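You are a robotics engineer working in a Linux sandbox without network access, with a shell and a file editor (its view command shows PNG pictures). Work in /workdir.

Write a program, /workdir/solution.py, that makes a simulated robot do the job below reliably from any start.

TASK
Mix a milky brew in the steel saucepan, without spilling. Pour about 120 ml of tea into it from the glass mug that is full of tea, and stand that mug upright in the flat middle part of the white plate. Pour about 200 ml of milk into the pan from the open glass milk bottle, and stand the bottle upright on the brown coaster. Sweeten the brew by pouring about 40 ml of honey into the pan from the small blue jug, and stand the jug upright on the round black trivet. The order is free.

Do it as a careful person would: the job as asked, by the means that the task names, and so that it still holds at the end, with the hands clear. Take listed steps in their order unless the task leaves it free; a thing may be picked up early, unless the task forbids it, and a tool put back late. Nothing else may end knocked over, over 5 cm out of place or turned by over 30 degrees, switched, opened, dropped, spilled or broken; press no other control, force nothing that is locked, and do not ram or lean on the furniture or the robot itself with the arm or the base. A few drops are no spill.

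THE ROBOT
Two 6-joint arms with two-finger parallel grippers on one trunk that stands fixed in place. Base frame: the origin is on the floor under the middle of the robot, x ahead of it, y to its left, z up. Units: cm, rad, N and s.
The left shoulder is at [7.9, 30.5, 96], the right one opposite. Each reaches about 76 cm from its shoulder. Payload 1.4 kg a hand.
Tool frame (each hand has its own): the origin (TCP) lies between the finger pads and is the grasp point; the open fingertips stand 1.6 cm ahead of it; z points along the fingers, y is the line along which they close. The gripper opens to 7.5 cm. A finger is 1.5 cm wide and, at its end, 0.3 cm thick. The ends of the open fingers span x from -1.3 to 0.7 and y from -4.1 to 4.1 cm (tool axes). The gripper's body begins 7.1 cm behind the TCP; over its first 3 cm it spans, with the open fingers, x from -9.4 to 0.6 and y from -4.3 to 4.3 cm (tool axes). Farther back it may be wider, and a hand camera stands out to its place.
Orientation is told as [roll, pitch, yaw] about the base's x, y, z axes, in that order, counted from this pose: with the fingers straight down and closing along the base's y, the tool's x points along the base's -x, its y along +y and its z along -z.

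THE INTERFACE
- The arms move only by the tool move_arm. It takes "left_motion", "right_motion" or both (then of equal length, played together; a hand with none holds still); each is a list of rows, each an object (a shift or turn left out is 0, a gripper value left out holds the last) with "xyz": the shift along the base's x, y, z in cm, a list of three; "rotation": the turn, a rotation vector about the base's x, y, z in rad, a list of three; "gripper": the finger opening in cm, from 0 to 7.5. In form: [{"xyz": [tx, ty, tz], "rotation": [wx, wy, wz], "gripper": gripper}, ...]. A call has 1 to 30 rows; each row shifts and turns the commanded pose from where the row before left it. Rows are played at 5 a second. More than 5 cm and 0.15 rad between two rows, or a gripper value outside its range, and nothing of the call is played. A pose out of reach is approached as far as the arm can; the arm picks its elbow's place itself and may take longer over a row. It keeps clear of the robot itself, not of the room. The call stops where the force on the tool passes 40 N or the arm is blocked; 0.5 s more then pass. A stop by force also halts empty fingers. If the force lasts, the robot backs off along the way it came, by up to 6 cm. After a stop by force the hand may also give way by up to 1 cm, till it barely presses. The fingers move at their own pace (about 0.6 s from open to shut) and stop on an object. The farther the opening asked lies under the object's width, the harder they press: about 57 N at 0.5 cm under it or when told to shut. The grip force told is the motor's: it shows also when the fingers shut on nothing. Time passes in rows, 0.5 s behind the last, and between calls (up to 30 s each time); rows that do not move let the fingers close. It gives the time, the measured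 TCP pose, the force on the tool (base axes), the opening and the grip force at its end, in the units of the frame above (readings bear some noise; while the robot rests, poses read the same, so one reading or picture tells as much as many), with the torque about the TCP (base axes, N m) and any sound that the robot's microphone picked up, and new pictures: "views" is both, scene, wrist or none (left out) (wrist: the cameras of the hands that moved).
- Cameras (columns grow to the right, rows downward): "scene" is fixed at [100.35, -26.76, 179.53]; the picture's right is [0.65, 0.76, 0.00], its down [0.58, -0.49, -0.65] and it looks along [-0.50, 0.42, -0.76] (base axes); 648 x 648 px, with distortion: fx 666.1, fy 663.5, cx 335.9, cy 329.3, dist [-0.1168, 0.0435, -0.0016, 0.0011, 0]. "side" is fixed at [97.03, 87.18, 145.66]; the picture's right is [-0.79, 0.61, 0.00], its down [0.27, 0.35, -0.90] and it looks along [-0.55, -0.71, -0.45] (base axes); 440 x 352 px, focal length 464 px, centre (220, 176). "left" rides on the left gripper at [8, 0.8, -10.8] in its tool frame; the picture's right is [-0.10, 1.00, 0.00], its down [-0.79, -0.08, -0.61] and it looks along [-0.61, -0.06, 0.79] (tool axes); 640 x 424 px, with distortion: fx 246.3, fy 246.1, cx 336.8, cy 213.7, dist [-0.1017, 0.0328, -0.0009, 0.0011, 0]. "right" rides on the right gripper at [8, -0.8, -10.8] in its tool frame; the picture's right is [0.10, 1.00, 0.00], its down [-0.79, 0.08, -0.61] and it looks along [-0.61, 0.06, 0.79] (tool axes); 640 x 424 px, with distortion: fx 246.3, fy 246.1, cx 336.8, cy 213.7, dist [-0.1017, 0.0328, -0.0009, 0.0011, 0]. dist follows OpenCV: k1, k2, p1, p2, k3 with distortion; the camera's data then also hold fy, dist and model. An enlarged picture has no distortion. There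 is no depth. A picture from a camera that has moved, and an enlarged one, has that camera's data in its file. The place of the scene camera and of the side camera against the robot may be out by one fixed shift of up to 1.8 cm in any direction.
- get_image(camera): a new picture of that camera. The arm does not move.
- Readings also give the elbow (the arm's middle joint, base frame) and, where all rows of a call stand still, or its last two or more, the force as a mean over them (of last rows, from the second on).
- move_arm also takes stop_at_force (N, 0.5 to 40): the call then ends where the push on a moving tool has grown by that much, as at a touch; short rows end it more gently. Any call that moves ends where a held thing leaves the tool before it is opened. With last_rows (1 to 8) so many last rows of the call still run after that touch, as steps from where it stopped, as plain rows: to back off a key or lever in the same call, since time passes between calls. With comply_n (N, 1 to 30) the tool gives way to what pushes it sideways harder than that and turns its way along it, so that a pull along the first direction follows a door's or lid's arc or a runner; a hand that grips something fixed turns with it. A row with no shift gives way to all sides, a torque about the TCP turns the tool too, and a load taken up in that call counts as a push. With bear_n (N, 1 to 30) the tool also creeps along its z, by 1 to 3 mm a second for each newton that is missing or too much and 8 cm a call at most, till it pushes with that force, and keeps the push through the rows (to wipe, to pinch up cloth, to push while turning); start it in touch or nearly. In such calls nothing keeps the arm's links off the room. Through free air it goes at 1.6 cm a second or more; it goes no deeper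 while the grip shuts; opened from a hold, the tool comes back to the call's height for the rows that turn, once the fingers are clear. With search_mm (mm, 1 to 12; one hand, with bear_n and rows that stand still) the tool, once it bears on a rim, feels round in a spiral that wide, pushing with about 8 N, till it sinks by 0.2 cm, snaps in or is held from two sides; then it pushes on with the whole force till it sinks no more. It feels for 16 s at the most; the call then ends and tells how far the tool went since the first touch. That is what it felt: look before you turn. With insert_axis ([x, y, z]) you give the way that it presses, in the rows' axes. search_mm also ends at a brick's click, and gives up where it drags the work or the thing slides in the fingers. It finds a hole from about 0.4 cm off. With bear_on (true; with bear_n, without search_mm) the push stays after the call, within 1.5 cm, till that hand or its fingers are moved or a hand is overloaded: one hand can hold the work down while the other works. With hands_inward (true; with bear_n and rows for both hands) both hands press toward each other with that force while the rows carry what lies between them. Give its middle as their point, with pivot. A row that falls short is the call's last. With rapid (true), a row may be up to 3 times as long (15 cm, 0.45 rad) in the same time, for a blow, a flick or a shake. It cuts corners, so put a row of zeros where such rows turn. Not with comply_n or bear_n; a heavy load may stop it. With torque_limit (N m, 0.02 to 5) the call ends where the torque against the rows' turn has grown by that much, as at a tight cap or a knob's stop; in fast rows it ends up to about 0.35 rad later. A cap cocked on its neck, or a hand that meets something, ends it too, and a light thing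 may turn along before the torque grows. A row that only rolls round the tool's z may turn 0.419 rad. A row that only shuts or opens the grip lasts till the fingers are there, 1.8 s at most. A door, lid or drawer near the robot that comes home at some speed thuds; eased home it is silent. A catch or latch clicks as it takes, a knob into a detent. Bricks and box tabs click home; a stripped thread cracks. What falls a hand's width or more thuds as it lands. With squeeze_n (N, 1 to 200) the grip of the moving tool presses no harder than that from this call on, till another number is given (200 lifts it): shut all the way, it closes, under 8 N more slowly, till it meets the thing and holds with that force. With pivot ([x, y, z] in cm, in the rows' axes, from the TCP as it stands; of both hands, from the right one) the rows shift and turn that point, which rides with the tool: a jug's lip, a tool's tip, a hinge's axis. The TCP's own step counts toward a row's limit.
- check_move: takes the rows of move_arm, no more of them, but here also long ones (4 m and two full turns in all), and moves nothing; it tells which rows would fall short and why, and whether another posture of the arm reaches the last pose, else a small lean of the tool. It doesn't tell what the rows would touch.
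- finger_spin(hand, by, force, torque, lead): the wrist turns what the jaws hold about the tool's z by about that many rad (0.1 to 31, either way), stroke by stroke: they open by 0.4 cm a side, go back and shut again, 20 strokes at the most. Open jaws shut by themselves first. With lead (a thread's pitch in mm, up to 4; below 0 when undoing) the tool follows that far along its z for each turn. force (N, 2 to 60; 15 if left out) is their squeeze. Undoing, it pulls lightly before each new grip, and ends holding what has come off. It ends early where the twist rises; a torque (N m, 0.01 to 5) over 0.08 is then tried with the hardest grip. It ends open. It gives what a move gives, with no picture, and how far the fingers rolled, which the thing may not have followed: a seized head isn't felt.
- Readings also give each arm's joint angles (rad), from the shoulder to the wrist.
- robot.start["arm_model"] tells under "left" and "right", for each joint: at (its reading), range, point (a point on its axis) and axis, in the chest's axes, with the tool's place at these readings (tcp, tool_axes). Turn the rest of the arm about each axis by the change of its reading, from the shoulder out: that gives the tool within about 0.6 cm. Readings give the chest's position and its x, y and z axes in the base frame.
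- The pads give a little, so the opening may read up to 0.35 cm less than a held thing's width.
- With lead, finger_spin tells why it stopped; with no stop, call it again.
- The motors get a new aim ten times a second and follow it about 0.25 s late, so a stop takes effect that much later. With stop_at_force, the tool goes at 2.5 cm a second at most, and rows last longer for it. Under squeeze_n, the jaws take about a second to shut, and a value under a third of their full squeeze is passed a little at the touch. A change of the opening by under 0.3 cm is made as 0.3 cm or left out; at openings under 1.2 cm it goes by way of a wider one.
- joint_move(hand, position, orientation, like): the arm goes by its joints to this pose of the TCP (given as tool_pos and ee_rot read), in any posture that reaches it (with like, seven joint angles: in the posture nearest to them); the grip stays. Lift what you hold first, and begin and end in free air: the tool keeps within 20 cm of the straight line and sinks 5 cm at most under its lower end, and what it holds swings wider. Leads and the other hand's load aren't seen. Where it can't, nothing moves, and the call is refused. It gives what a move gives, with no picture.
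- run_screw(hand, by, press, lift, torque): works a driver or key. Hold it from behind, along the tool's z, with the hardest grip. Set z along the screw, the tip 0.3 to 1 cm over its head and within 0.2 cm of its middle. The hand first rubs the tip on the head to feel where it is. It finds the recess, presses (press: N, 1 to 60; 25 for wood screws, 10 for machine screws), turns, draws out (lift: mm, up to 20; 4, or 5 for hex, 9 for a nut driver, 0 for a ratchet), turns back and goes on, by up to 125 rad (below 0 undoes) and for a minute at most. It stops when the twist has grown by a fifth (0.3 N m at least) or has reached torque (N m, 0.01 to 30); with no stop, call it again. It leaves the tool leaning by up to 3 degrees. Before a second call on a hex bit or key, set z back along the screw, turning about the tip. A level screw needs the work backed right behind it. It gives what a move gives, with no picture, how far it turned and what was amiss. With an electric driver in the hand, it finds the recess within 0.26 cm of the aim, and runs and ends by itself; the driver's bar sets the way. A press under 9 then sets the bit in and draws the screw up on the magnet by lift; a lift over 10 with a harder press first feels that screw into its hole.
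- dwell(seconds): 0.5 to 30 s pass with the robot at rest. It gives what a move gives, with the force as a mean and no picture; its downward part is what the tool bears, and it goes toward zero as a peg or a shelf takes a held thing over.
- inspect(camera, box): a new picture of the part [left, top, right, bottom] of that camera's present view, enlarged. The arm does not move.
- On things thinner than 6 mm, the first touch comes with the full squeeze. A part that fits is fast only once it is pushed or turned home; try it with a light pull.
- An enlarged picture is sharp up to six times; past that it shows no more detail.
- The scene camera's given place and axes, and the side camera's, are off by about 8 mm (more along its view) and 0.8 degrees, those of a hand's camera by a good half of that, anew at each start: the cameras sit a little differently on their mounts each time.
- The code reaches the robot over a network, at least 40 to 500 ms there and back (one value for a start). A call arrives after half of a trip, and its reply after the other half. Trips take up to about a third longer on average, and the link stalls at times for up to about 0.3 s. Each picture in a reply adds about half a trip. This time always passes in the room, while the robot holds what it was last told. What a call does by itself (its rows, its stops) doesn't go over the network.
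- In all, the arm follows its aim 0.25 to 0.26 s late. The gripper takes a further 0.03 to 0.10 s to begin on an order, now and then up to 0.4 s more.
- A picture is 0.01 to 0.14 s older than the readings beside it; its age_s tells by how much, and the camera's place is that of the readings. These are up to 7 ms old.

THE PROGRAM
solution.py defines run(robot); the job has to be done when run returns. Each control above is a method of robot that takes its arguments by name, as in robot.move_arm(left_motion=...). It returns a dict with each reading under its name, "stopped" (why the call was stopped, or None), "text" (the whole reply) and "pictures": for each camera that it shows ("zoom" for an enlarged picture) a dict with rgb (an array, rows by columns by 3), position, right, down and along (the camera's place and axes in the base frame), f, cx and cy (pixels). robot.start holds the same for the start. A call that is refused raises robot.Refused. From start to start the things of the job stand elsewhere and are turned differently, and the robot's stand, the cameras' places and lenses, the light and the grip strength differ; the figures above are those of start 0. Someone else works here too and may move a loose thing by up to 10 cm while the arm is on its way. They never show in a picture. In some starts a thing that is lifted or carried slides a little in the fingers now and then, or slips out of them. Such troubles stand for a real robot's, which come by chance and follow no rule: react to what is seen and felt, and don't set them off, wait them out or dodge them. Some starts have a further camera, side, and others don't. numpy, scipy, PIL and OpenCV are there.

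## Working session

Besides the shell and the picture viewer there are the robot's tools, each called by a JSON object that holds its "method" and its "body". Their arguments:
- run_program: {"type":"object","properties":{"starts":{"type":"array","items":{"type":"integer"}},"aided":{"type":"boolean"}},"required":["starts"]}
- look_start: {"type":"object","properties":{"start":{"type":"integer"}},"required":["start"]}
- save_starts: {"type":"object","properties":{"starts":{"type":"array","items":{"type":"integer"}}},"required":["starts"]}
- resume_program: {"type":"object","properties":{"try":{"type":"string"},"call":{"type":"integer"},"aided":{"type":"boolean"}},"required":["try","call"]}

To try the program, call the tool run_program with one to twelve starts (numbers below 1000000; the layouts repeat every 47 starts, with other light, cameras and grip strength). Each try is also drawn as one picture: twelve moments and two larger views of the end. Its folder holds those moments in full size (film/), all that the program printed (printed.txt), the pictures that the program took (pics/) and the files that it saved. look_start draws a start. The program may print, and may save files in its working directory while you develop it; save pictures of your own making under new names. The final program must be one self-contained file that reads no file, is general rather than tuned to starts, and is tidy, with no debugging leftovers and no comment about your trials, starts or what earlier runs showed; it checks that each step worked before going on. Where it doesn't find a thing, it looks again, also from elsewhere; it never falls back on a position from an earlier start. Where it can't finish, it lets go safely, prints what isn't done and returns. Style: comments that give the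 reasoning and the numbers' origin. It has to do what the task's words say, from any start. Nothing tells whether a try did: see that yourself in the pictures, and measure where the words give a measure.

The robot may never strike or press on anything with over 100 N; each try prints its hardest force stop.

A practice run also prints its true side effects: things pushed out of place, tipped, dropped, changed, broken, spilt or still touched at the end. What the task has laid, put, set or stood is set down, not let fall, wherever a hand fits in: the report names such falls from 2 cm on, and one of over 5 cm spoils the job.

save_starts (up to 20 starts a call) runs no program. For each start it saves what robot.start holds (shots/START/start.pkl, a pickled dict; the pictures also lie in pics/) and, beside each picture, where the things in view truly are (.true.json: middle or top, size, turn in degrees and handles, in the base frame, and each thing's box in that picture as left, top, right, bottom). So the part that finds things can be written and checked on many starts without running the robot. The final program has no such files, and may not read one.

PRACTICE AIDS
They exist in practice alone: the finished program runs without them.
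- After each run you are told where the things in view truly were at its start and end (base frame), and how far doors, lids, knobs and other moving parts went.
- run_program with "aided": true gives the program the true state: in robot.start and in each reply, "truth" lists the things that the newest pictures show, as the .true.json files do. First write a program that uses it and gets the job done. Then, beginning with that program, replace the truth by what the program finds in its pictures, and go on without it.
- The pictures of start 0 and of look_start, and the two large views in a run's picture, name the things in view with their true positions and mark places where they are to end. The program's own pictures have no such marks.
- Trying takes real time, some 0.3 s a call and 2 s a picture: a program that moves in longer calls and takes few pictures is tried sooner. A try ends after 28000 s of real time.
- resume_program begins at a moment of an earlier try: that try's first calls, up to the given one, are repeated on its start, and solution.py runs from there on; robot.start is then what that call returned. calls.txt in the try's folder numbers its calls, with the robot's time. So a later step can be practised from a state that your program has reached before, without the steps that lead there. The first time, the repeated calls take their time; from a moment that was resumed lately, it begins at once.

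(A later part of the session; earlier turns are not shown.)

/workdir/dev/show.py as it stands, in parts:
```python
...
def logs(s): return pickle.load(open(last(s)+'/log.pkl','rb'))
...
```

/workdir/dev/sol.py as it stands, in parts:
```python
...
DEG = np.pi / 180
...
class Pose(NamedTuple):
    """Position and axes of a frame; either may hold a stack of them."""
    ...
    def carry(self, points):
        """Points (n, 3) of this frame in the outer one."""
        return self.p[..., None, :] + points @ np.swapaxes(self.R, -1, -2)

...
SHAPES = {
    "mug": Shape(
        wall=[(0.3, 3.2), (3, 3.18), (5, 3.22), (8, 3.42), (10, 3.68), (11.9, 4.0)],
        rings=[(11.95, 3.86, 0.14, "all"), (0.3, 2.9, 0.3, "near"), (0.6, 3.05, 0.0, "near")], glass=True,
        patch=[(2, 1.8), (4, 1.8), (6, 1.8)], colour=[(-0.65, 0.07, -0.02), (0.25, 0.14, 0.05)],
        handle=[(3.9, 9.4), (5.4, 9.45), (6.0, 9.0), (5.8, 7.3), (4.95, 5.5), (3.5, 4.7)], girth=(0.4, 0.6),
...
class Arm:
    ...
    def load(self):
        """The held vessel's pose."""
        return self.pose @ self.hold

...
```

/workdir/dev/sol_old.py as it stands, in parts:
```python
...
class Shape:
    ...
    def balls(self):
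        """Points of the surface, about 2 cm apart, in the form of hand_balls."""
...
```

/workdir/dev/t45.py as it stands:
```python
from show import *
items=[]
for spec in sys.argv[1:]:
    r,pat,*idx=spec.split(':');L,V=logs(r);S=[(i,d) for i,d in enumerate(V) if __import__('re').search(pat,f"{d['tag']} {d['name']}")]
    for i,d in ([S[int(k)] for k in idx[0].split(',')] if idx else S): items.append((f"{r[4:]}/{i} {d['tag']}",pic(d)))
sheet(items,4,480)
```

```bash
cd /workdir/dev; python3 - <<'EOF'
from show import *
D=pickle.load(open('/tmp/t55.pkl','rb'))
for key in [('030_start31','l'),('030_start18','l')]:
    X=D[key[0],'left'];L,V=logs(key[0])
    for x in X:
        if x['n']=='jug' and x['i']<62:
            d=V[x['i']];load=Pose(*d['pose']);T={t['name']:t for t in L[d['call']-1][2]['truth']};pan=T.get('steel saucepan',{})
            low=load.carry(SHAPES['jug'].balls[:,:3])[:,2].min()
            print(x['i'],d['call'],'true',x['c'],x['tilt'],'bel-true',x['bel']-x['c'],'tilt %.0f'%(np.arccos(min(1,load.R[2,2]))/DEG),'low %.1f'%low,'pan',pan.get('centre'),pan.get('yaw'),'cam',Pose(*d['cam']).p)
    print()
EOF
python3 t45.py "030_start31:hold jug:8,9,12,14,16,18" >/dev/null
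```

```text
36 96 true [42.1 20.3 95. ] 0 bel-true [-0.32 -0.39 -0.2 ] tilt 0 low 89.8 pan [57.0, 21.0, 96.2] -90.0 cam [ 39.4   33.55 107.63]
37 99 true [42.4 19.3 98.8] 11 bel-true [-0.27 -0.3  -0.1 ] tilt 11 low 92.9 pan [57.0, 21.0, 96.2] -90.0 cam [ 39.3   34.88 108.49]
38 100 true [42.4 19.3 98.8] 11 bel-true [-0.27 -0.3  -0.1 ] tilt 11 low 92.9 pan [57.0, 21.0, 96.2] -90.0 cam [ 39.3   34.88 108.5 ]
39 110 true [ 61.1  28.8 107.5] 28 bel-true [-0.1   0.63  0.37] tilt 30 low 101.3 pan [57.0, 21.0, 96.2] -90.0 cam [ 42.67  28.26 112.03]
41 116 true [ 61.1  31.2 105.9] 42 bel-true [-0.75 -1.94  0.74] tilt 44 low 99.9 pan [57.0, 21.0, 96.2] -90.0 cam [ 42.53  28.57 103.07]
42 118 true [ 61.6  31.8 107. ] 57 bel-true [-1.05 -2.09  0.94] tilt 59 low 101.5 pan [57.0, 21.0, 96.2] -90.0 cam [44.3  28.27 99.96]
43 120 true [ 61.5  31.8 107.5] 59 bel-true [-1.07 -2.1   0.91] tilt 61 low 102.1 pan [57.0, 21.0, 96.2] -90.0 cam [44.46 28.27 99.86]
44 122 true [ 61.4  31.8 108.2] 61 bel-true [-1.09 -2.15  0.88] tilt 63 low 102.8 pan [57.0, 21.0, 96.2] -90.0 cam [ 44.64  28.18 100.01]
45 124 true [ 61.4  31.7 108.6] 63 bel-true [-1.11 -2.07  1.  ] tilt 65 low 103.4 pan [57.0, 21.0, 96.2] -90.0 cam [ 44.9   28.12 100.  ]
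46 126 true [ 61.3  31.7 109.2] 65 bel-true [-1.2  -2.06  1.01] tilt 67 low 104.2 pan [57.0, 21.0, 96.2] -90.0 cam [ 45.11  28.15 100.05]
47 128 true [ 61.2  31.7 110. ] 67 bel-true [-1.19 -2.09  0.96] tilt 69 low 105.0 pan [57.0, 21.0, 96.2] -90.0 cam [ 45.38  28.13 100.28]
48 130 true [ 61.1  31.7 110.5] 69 bel-true [-1.21 -2.08  0.99] tilt 71 low 105.6 pan [57.0, 21.0, 96.2] -90.0 cam [ 45.62  28.13 100.31]
49 132 true [ 61.   31.7 111.2] 71 bel-true [-1.3  -2.18  0.88] tilt 72 low 106.3 pan [57.0, 21.0, 96.2] -90.0 cam [ 45.9   28.13 100.49]
50 134 true [ 60.9  31.7 112.1] 73 bel-true [-1.33 -2.15  0.88] tilt 75 low 107.2 pan [57.0, 21.0, 96.2] -90.0 cam [ 46.24  28.13 100.83]
51 137 true [ 59.2  31.6 118. ] 92 bel-true [-1.77 -2.11  0.42] tilt 94 low 112.9 pan [57.0, 21.0, 96.2] -90.0 cam [ 48.98  28.08 102.84]
52 140 true [ 59.2  31.6 117.9] 92 bel-true [-1.69 -2.14  0.33] tilt 94 low 112.7 pan [57.0, 21.0, 96.2] -90.0 cam [ 49.04  28.04 102.7 ]
53 146 true [ 62.   31.9 107.8] 29 bel-true [-0.78 -2.14  0.39] tilt 30 low 101.6 pan [57.0, 21.0, 96.2] -90.0 cam [ 43.21  28.19 108.86]
55 158 true [43.8 23.4 98.9] 3 bel-true [-0.77 -2.4   0.1 ] tilt 2 low 94.0 pan [57.0, 21.0, 96.2] -90.0 cam [ 29.28  27.17 108.61]

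32 104 true [45.9 17.9 95. ] 0 bel-true [-0.52 -0.64  0.22] tilt 2 low 90.1 pan [62.0, 11.0, 96.2] -90.0 cam [ 43.02  30.49 107.15]
33 107 true [46.1 16.7 98.6] 12 bel-true [-0.51 -0.37  0.66] tilt 13 low 93.3 pan [62.0, 11.0, 96.2] -90.0 cam [ 42.94  31.69 108.24]
34 108 true [46.1 16.7 98.6] 12 bel-true [-0.51 -0.37  0.66] tilt 13 low 93.3 pan [62.0, 11.0, 96.2] -90.0 cam [ 42.94  31.69 108.24]
36 116 true [ 66.5  17.3 111.5] 43 bel-true [-0.51 -0.26  2.19] tilt 46 low 107.0 pan [62.0, 11.0, 96.2] -90.0 cam [ 48.24  21.56 112.84]
38 121 true [ 66.   17.4 104.2] 38 bel-true [-0.32 -0.27  2.2 ] tilt 40 low 99.7 pan [62.0, 11.0, 96.2] -90.0 cam [ 48.    21.69 106.43]
40 127 true [ 66.2  17.5 105.3] 42 bel-true [-0.54 -0.22  2.37] tilt 45 low 101.0 pan [62.0, 11.0, 96.2] -90.0 cam [ 48.04  21.64 106.17]
42 133 true [ 66.6  20.7 105.2] 50 bel-true [-1.33 -3.21  2.57] tilt 51 low 101.2 pan [62.0, 11.0, 96.2] -90.0 cam [ 48.36  21.48 103.12]
43 135 true [ 66.9  20.7 105.9] 58 bel-true [-1.58 -3.16  2.67] tilt 59 low 102.2 pan [62.0, 11.0, 96.2] -90.0 cam [ 49.11  21.22 101.73]
44 137 true [ 66.9  20.8 106.5] 60 bel-true [-1.69 -3.18  2.73] tilt 61 low 102.9 pan [62.0, 11.0, 96.2] -90.0 cam [ 49.23  21.16 101.82]
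45 139 true [ 67.   20.7 107. ] 62 bel-true [-1.81 -3.16  2.79] tilt 63 low 103.5 pan [62.0, 11.0, 96.2] -90.0 cam [ 49.46  21.02 101.87]
46 141 true [ 67.   20.7 107.5] 64 bel-true [-1.84 -3.14  2.85] tilt 65 low 104.2 pan [62.0, 11.0, 96.2] -90.0 cam [ 49.67  20.94 101.86]
47 145 true [ 66.7  21.1 105.1] 44 bel-true [-1.09 -3.54  2.26] tilt 45 low 100.7 pan [62.0, 11.0, 96.2] -90.0 cam [ 48.29  21.66 104.72]
48 154 true [46.2 20.3 98.8] 12 bel-true [-0.69 -3.49  0.51] tilt 11 low 93.5 pan [62.0, 11.0, 96.2] -90.0 cam [ 42.5   32.74 106.74]
55 185 true [45.6 18.4 95. ] 1 bel-true [-0.3  -0.75  0.09] tilt 1 low 90.1 pan [62.0, 11.0, 96.2] -90.0 cam [ 42.61  30.87 107.02]
56 188 true [45.9 17.5 97.4] 10 bel-true [-0.34 -0.56  0.49] tilt 11 low 92.1 pan [62.0, 11.0, 96.2] -90.0 cam [ 42.44  32.04 107.21]
57 189 true [45.9 17.5 97.4] 10 bel-true [-0.34 -0.56  0.49] tilt 11 low 92.1 pan [62.0, 11.0, 96.2] -90.0 cam [ 42.44  32.04 107.21]
59 200 true [ 66.5  18.3 105.8] 44 bel-true [-0.33 -0.    1.98] tilt 45 low 101.1 pan [62.0, 11.0, 96.2] -90.0 cam [ 48.18  20.46 106.82]
61 206 true [ 66.9  21.3 105.2] 55 bel-true [-1.2  -2.97  2.6 ] tilt 57 low 101.4 pan [62.0, 11.0, 96.2] -90.0 cam [ 48.17  20.3  103.1 ]
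```

View /workdir/viz/m.png

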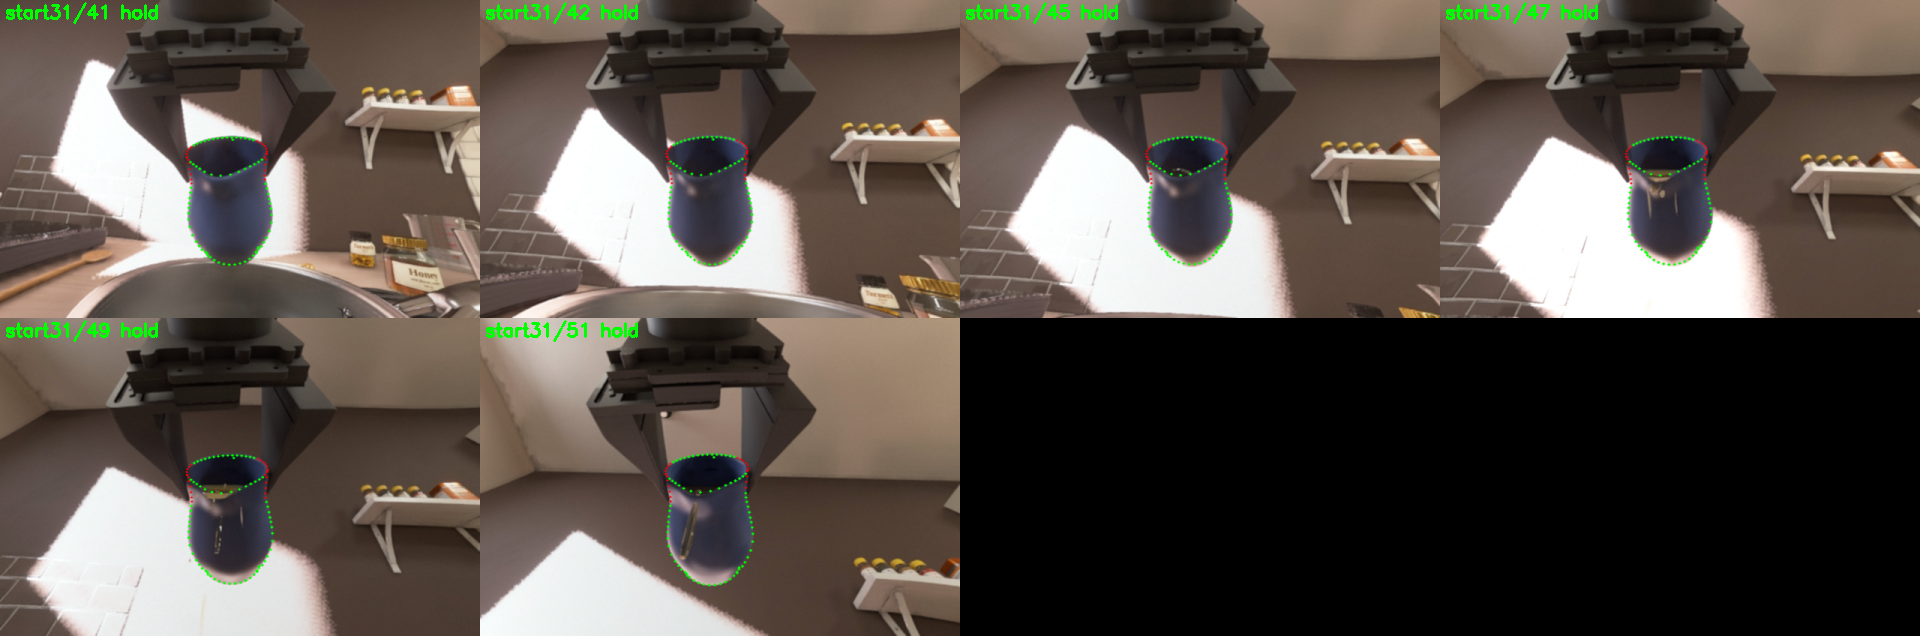

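```bash
cd /workdir/src; wc -l *.py; cat a_head.py b_arm.py
```

```text
   108 a_head.py
   146 b_arm.py
   268 c_shapes.py
   403 d_vision.py
    69 d_x.py
   319 e_plan.py
   341 f_robot.py
   464 g_cook.py
  2118 total
"""Pours tea, milk and honey into the saucepan and stands each vessel on its mat."""

import copy
import itertools
from typing import NamedTuple

import cv2
import numpy as np
from scipy.integrate import cumulative_trapezoid
from scipy.interpolate import PchipInterpolator
from scipy.ndimage import distance_transform_edt
from scipy.optimize import least_squares
from scipy.spatial.transform import Rotation, Slerp

DEG = np.pi / 180
UP = np.array([0.0, 0.0, 1.0])
COUNTER = 90.0  # height of the worktop, cm


class Trouble(Exception):
    """A step did not work out."""


# ---------------------------------------------------------------- geometry

def unit(v):
    return v / (np.linalg.norm(v, axis=-1, keepdims=True) + 1e-12)


def turn(axis, angle=1.0):
    """Rotation matrices about `axis` by `angle` times its length (both may be arrays)."""
    vec = np.asarray(axis, float) * np.asarray(angle, float)[..., None]
    return Rotation.from_rotvec(vec.reshape(-1, 3)).as_matrix().reshape(vec.shape + (3,))


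def turn_vector(R):
    return Rotation.from_matrix(R).as_rotvec()


def heading(azimuth):
    a = np.asarray(azimuth, float)
    return np.stack([np.cos(a), np.sin(a), 0 * a], -1)


def azimuth_of(v):
    return np.arctan2(v[..., 1], v[..., 0])


def wrap(angle):
    return (angle + np.pi) % (2 * np.pi) - np.pi


def grid(xs, ys, zs):
    return np.stack(np.meshgrid(xs, ys, zs, indexing="ij"), -1).reshape(-1, 3).astype(float)


def span(half, step):
    count = int(round(half / step))
    return step * np.arange(-count, count + 1)


def spline(points, count):
    """`count` evenly spaced points on a smooth curve through the given ones."""
    points = np.array(points, float)
    run = np.r_[0, np.cumsum(np.linalg.norm(np.diff(points, axis=0), axis=1))]
    return PchipInterpolator(run, points)(np.linspace(0, run[-1], count))


class Pose(NamedTuple):
    """Position and axes of a frame; either may hold a stack of them."""
    p: np.ndarray
    R: np.ndarray

    def __matmul__(self, other):
        return Pose(self.p + (self.R @ other.p[..., None])[..., 0], self.R @ other.R)

    def inverse(self):
        back = np.swapaxes(self.R, -1, -2)
        return Pose(-(back @ self.p[..., None])[..., 0], back)

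    def carry(self, points):
        """Points (n, 3) of this frame in the outer one."""
        return self.p[..., None, :] + points @ np.swapaxes(self.R, -1, -2)

    def shifted(self, by):
        return Pose(self.p + by, self.R)

    def full(self):
        """The same with both members spread to one stack shape."""
        shape = np.broadcast_shapes(self.p.shape[:-1], self.R.shape[:-2])
        return Pose(np.broadcast_to(self.p, shape + (3,)), np.broadcast_to(self.R, shape + (3, 3)))

    def at(self, index):
        p, R = self.full()
        return Pose(p[index], R[index])


def upright(position, yaw=0.0):
    return Pose(np.asarray(position, float), turn(UP, yaw))


def chain(*paths):
    """Poses and stacks of poses joined into one stack."""
    paths = [path.full() for path in paths]
    return Pose(np.vstack([path.p.reshape(-1, 3) for path in paths]),
                np.vstack([path.R.reshape(-1, 3, 3) for path in paths]))


# ---------------------------------------------------------------- the arm's build
# Lengths and limits are those of robot.start["arm_model"] with its joints turned to zero.

SIDE = {"left": 1.0, "right": -1.0}
UPPER_ARM, FOREARM, FOREARM_BEND, WRIST_LINK = 26.4, 25.22, 0.240, 7.4
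WRIST = np.array([-4.4, 0.0, -16.63])  # where the last two joint axes cross, tool frame
LIMITS = np.array([[-2.5, -1.536, 0.035, -1.536, -1.536, -2.059],
                   [2.5, 2.059, 3.054, 1.536, 1.536, 2.059]])
STIFFNESS = np.array([8000, 8000, 8000, 1000, 1000, 1000])  # N cm per rad, measured under load
OPEN = 7.5
PARKED = 75 * DEG  # an idle arm swings this far outward, where it hides nothing


def shoulder(hand):
    """The point of the first joint's axis at shoulder height."""
    return np.array([6.0, 30.0 * SIDE[hand], 96.0])


def tool_axes(azimuth, pitch):
    """Fingers toward `azimuth`, `pitch` below the level, closing level, camera underneath."""
    return turn(UP, azimuth) @ turn([0, 1, 0], np.pi / 2 + pitch)


def joint_angles(hand, tool):
    """Inverse kinematics; out of reach, the arm is stretched toward the pose."""
    p, R = tool.full()
    wrist = p + R @ WRIST - shoulder(hand)
    swing = azimuth_of(wrist)
    M = turn(UP, -swing) @ R
    pitch = np.arctan2(M[..., 0, 2], M[..., 2, 2]) % (2 * np.pi)
    x = np.hypot(wrist[..., 0], wrist[..., 1]) - 2 - WRIST_LINK * np.sin(pitch)
    z = wrist[..., 2] - WRIST_LINK * np.cos(pitch)
    bend = np.arccos(np.clip((x * x + z * z - UPPER_ARM ** 2 - FOREARM ** 2) / (2 * UPPER_ARM * FOREARM), -1, 1))
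    lift = np.arctan2(x, z) - np.arctan2(FOREARM * np.sin(bend), UPPER_ARM + FOREARM * np.cos(bend))
    elbow = bend + FOREARM_BEND
    return np.stack([swing, lift, elbow, pitch - lift - elbow, np.arcsin(np.clip(-M[..., 1, 2], -1, 1)),
                     np.arctan2(M[..., 1, 0], M[..., 1, 1])], -1)


def joint_places(hand, angles):
    """The elbow, the first joint of the wrist, and the point where its last two axes cross."""
    slants = np.cumsum(angles[..., 1:4], -1) - [0, FOREARM_BEND, 0]
    outward = heading(angles[..., :1])
    links = outward * np.sin(slants)[..., None] + UP * np.cos(slants)[..., None]
    return shoulder(hand) + 2 * outward + np.cumsum(links * [[UPPER_ARM], [FOREARM], [WRIST_LINK]], -2)


def tool_pose(hand, angles):
    """Forward kinematics."""
    R = turn(UP, angles[..., 0]) @ turn([0, 1, 0], angles[..., 1:4].sum(-1))
    R = R @ turn([1, 0, 0], angles[..., 4]) @ turn(UP, angles[..., 5])
    return Pose(joint_places(hand, angles)[..., 2, :] - R @ WRIST, R)


def sag(hand, tool, centre):
    """By how much each joint gives under 1 N that hangs at `centre` (tool frame)."""
    tool, angles = tool.full(), joint_angles(hand, tool)
    elbow, wrist, cross = np.moveaxis(joint_places(hand, angles), -2, 0)
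    across, first = heading(angles[..., 0] + np.pi / 2), shoulder(hand) + 2 * heading(angles[..., 0])
    axes = np.stack([0 * across + UP, across, across, across, np.cross(across, unit(cross - wrist)), tool.R[..., 2]], -2)
    levers = (tool.p + tool.R @ centre)[..., None, :] - np.stack([first, first, elbow, wrist, cross, cross], -2)
    return -np.cross(axes, levers)[..., 2] / STIFFNESS


def posture(hand, tool):
    """The room left to the arm's limits (cm; below zero the pose is out of reach), and the
    centres of balls that cover the arm from the wrist to the shoulder."""
    angles = joint_angles(hand, tool)
    elbow, wrist, cross = np.moveaxis(joint_places(hand, angles), -2, 0)
    missed = np.linalg.norm(tool.p + tool.R @ WRIST - cross, axis=-1)
    stretch = np.linalg.norm(wrist - shoulder(hand) - 2 * heading(angles[..., 0]), axis=-1) + missed
    # A joint's room counts as the way that a point 22 cm from its axis could still go. With the
    # wrist under 9 cm from the first axis, that joint would have to whip round.
    room = np.minimum.reduce([22 * np.minimum(angles - LIMITS[0], LIMITS[1] - angles).min(-1),
                              1.5 * (UPPER_ARM + FOREARM - stretch),
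                              np.linalg.norm((cross - shoulder(hand))[..., :2], axis=-1) - 9])
    yaw_motor = cross + 6 * np.cross(unit(cross - wrist), heading(angles[..., 0] + np.pi / 2))
    balls = [yaw_motor] + [wrist + (elbow - wrist) * t for t in np.linspace(0, 1, 6)]
    balls += [elbow + (shoulder(hand) - elbow) * t for t in (0.25, 0.5, 0.75)]
    return room, np.stack(balls, -2)


ARM_BALL = 3.8  # radius of those balls


def hand_balls(hand, opening):
    """Balls (x, y, z, radius; tool frame) that cover the hand, measured in pictures of it.
    The fingers are triangular plates that thicken from 0.3 cm at the tip to 2.3 cm."""
    balls = []
    for z, top, thick in [(1.2, -0.7, 0.4), (0, -1.8, 0.5), (-1.2, -2.7, 0.7), (-2.4, -3.5, 1.1),
                          (-3.8, -4.9, 1.6), (-5.8, -8.5, 2.3)]:
        r = thick / 2
        for x in np.linspace(0.7 - r, top + r, int((0.7 - top) / (1 + r)) + 2):
            balls += [(x, side * (opening / 2 + r), z, r) for side in (-1, 1)]
    balls += [(x, y, -8.1, 1.0) for x in np.linspace(-0.4, -8.4, 5) for y in np.linspace(-3.3, 3.3, 5)]
    balls += [(-4.4, 0, z, 3.0) for z in (-11.5, -14.5, -17.5, -20.5)]
    balls += [(x, 0.09 * x * SIDE[hand], -11.9, 0.7) for x in (0, 1.6, 3.2, 4.8, 6.4)]  # camera stalk
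    balls += [(8.65, 0.8 * SIDE[hand], -11.6, 1.5)]  # camera
    return np.array(balls)


def sweep(hand, start, end, count=12):
    """Tool poses from `start` to `end` on an arc about the shoulder. Two poses that hold a
    vessel upright differ by a turn about the vertical, so it stays upright between them."""
    t = np.linspace(0, 1, count)
    polar, axes = [], []
    for pose in (start, end):
        wrist = pose.p + pose.R @ WRIST - shoulder(hand)
        polar.append(np.array([azimuth_of(wrist), np.hypot(*wrist[:2]), wrist[2]]))
        axes.append(turn(UP, -polar[-1][0]) @ pose.R)
    swing, radius, height = (polar[0] + (polar[1] - polar[0]) * t[:, None]).T
    R = turn(UP, swing) @ turn(turn_vector(axes[1] @ axes[0].T), t) @ axes[0]
    return Pose(shoulder(hand) + heading(swing) * radius[:, None] + UP * height[:, None] - R @ WRIST, R)


def line(start, end, count=6):
    """Tool poses on the straight line from `start` to `end`."""
    t = np.linspace(0, 1, count)
    return Pose(start.p + (end.p - start.p) * t[:, None], turn(turn_vector(end.R @ start.R.T), t) @ start.R)


def placed(balls, pose):
    """Balls (x, y, z, radius) of a frame in the outer one."""
    centres = pose.carry(balls[:, :3])
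    return np.concatenate([centres, np.broadcast_to(balls[:, 3:], centres.shape[:-1] + (1,))], -1)


def arm_screens(hand, tool, opening):
    """Balls that hide what the arm hides, grown a little to close the gaps between them."""
    links = posture(hand, tool)[1]
    links = np.concatenate([links, np.full(links.shape[:-1] + (1,), ARM_BALL + 1)], -1)
    return np.concatenate([links, placed(hand_balls(hand, opening) + [0, 0, 0, 0.45], tool)], -2)


def hanging(hand, swing):
    """The arm folded behind the worktop's edge with its fingers down, swung outward by `swing`."""
    swing *= SIDE[hand]
    return Pose(shoulder(hand) + 20 * heading(swing) + 4 * UP, tool_axes(swing, 90 * DEG))


def lookout(hand, swing=-8 * DEG):
    """High over the worktop's edge, from where the hand's camera overlooks all within reach."""
    swing *= SIDE[hand]
    return Pose(shoulder(hand) + 24 * heading(swing) + 18 * UP, tool_axes(swing, 52 * DEG))
```

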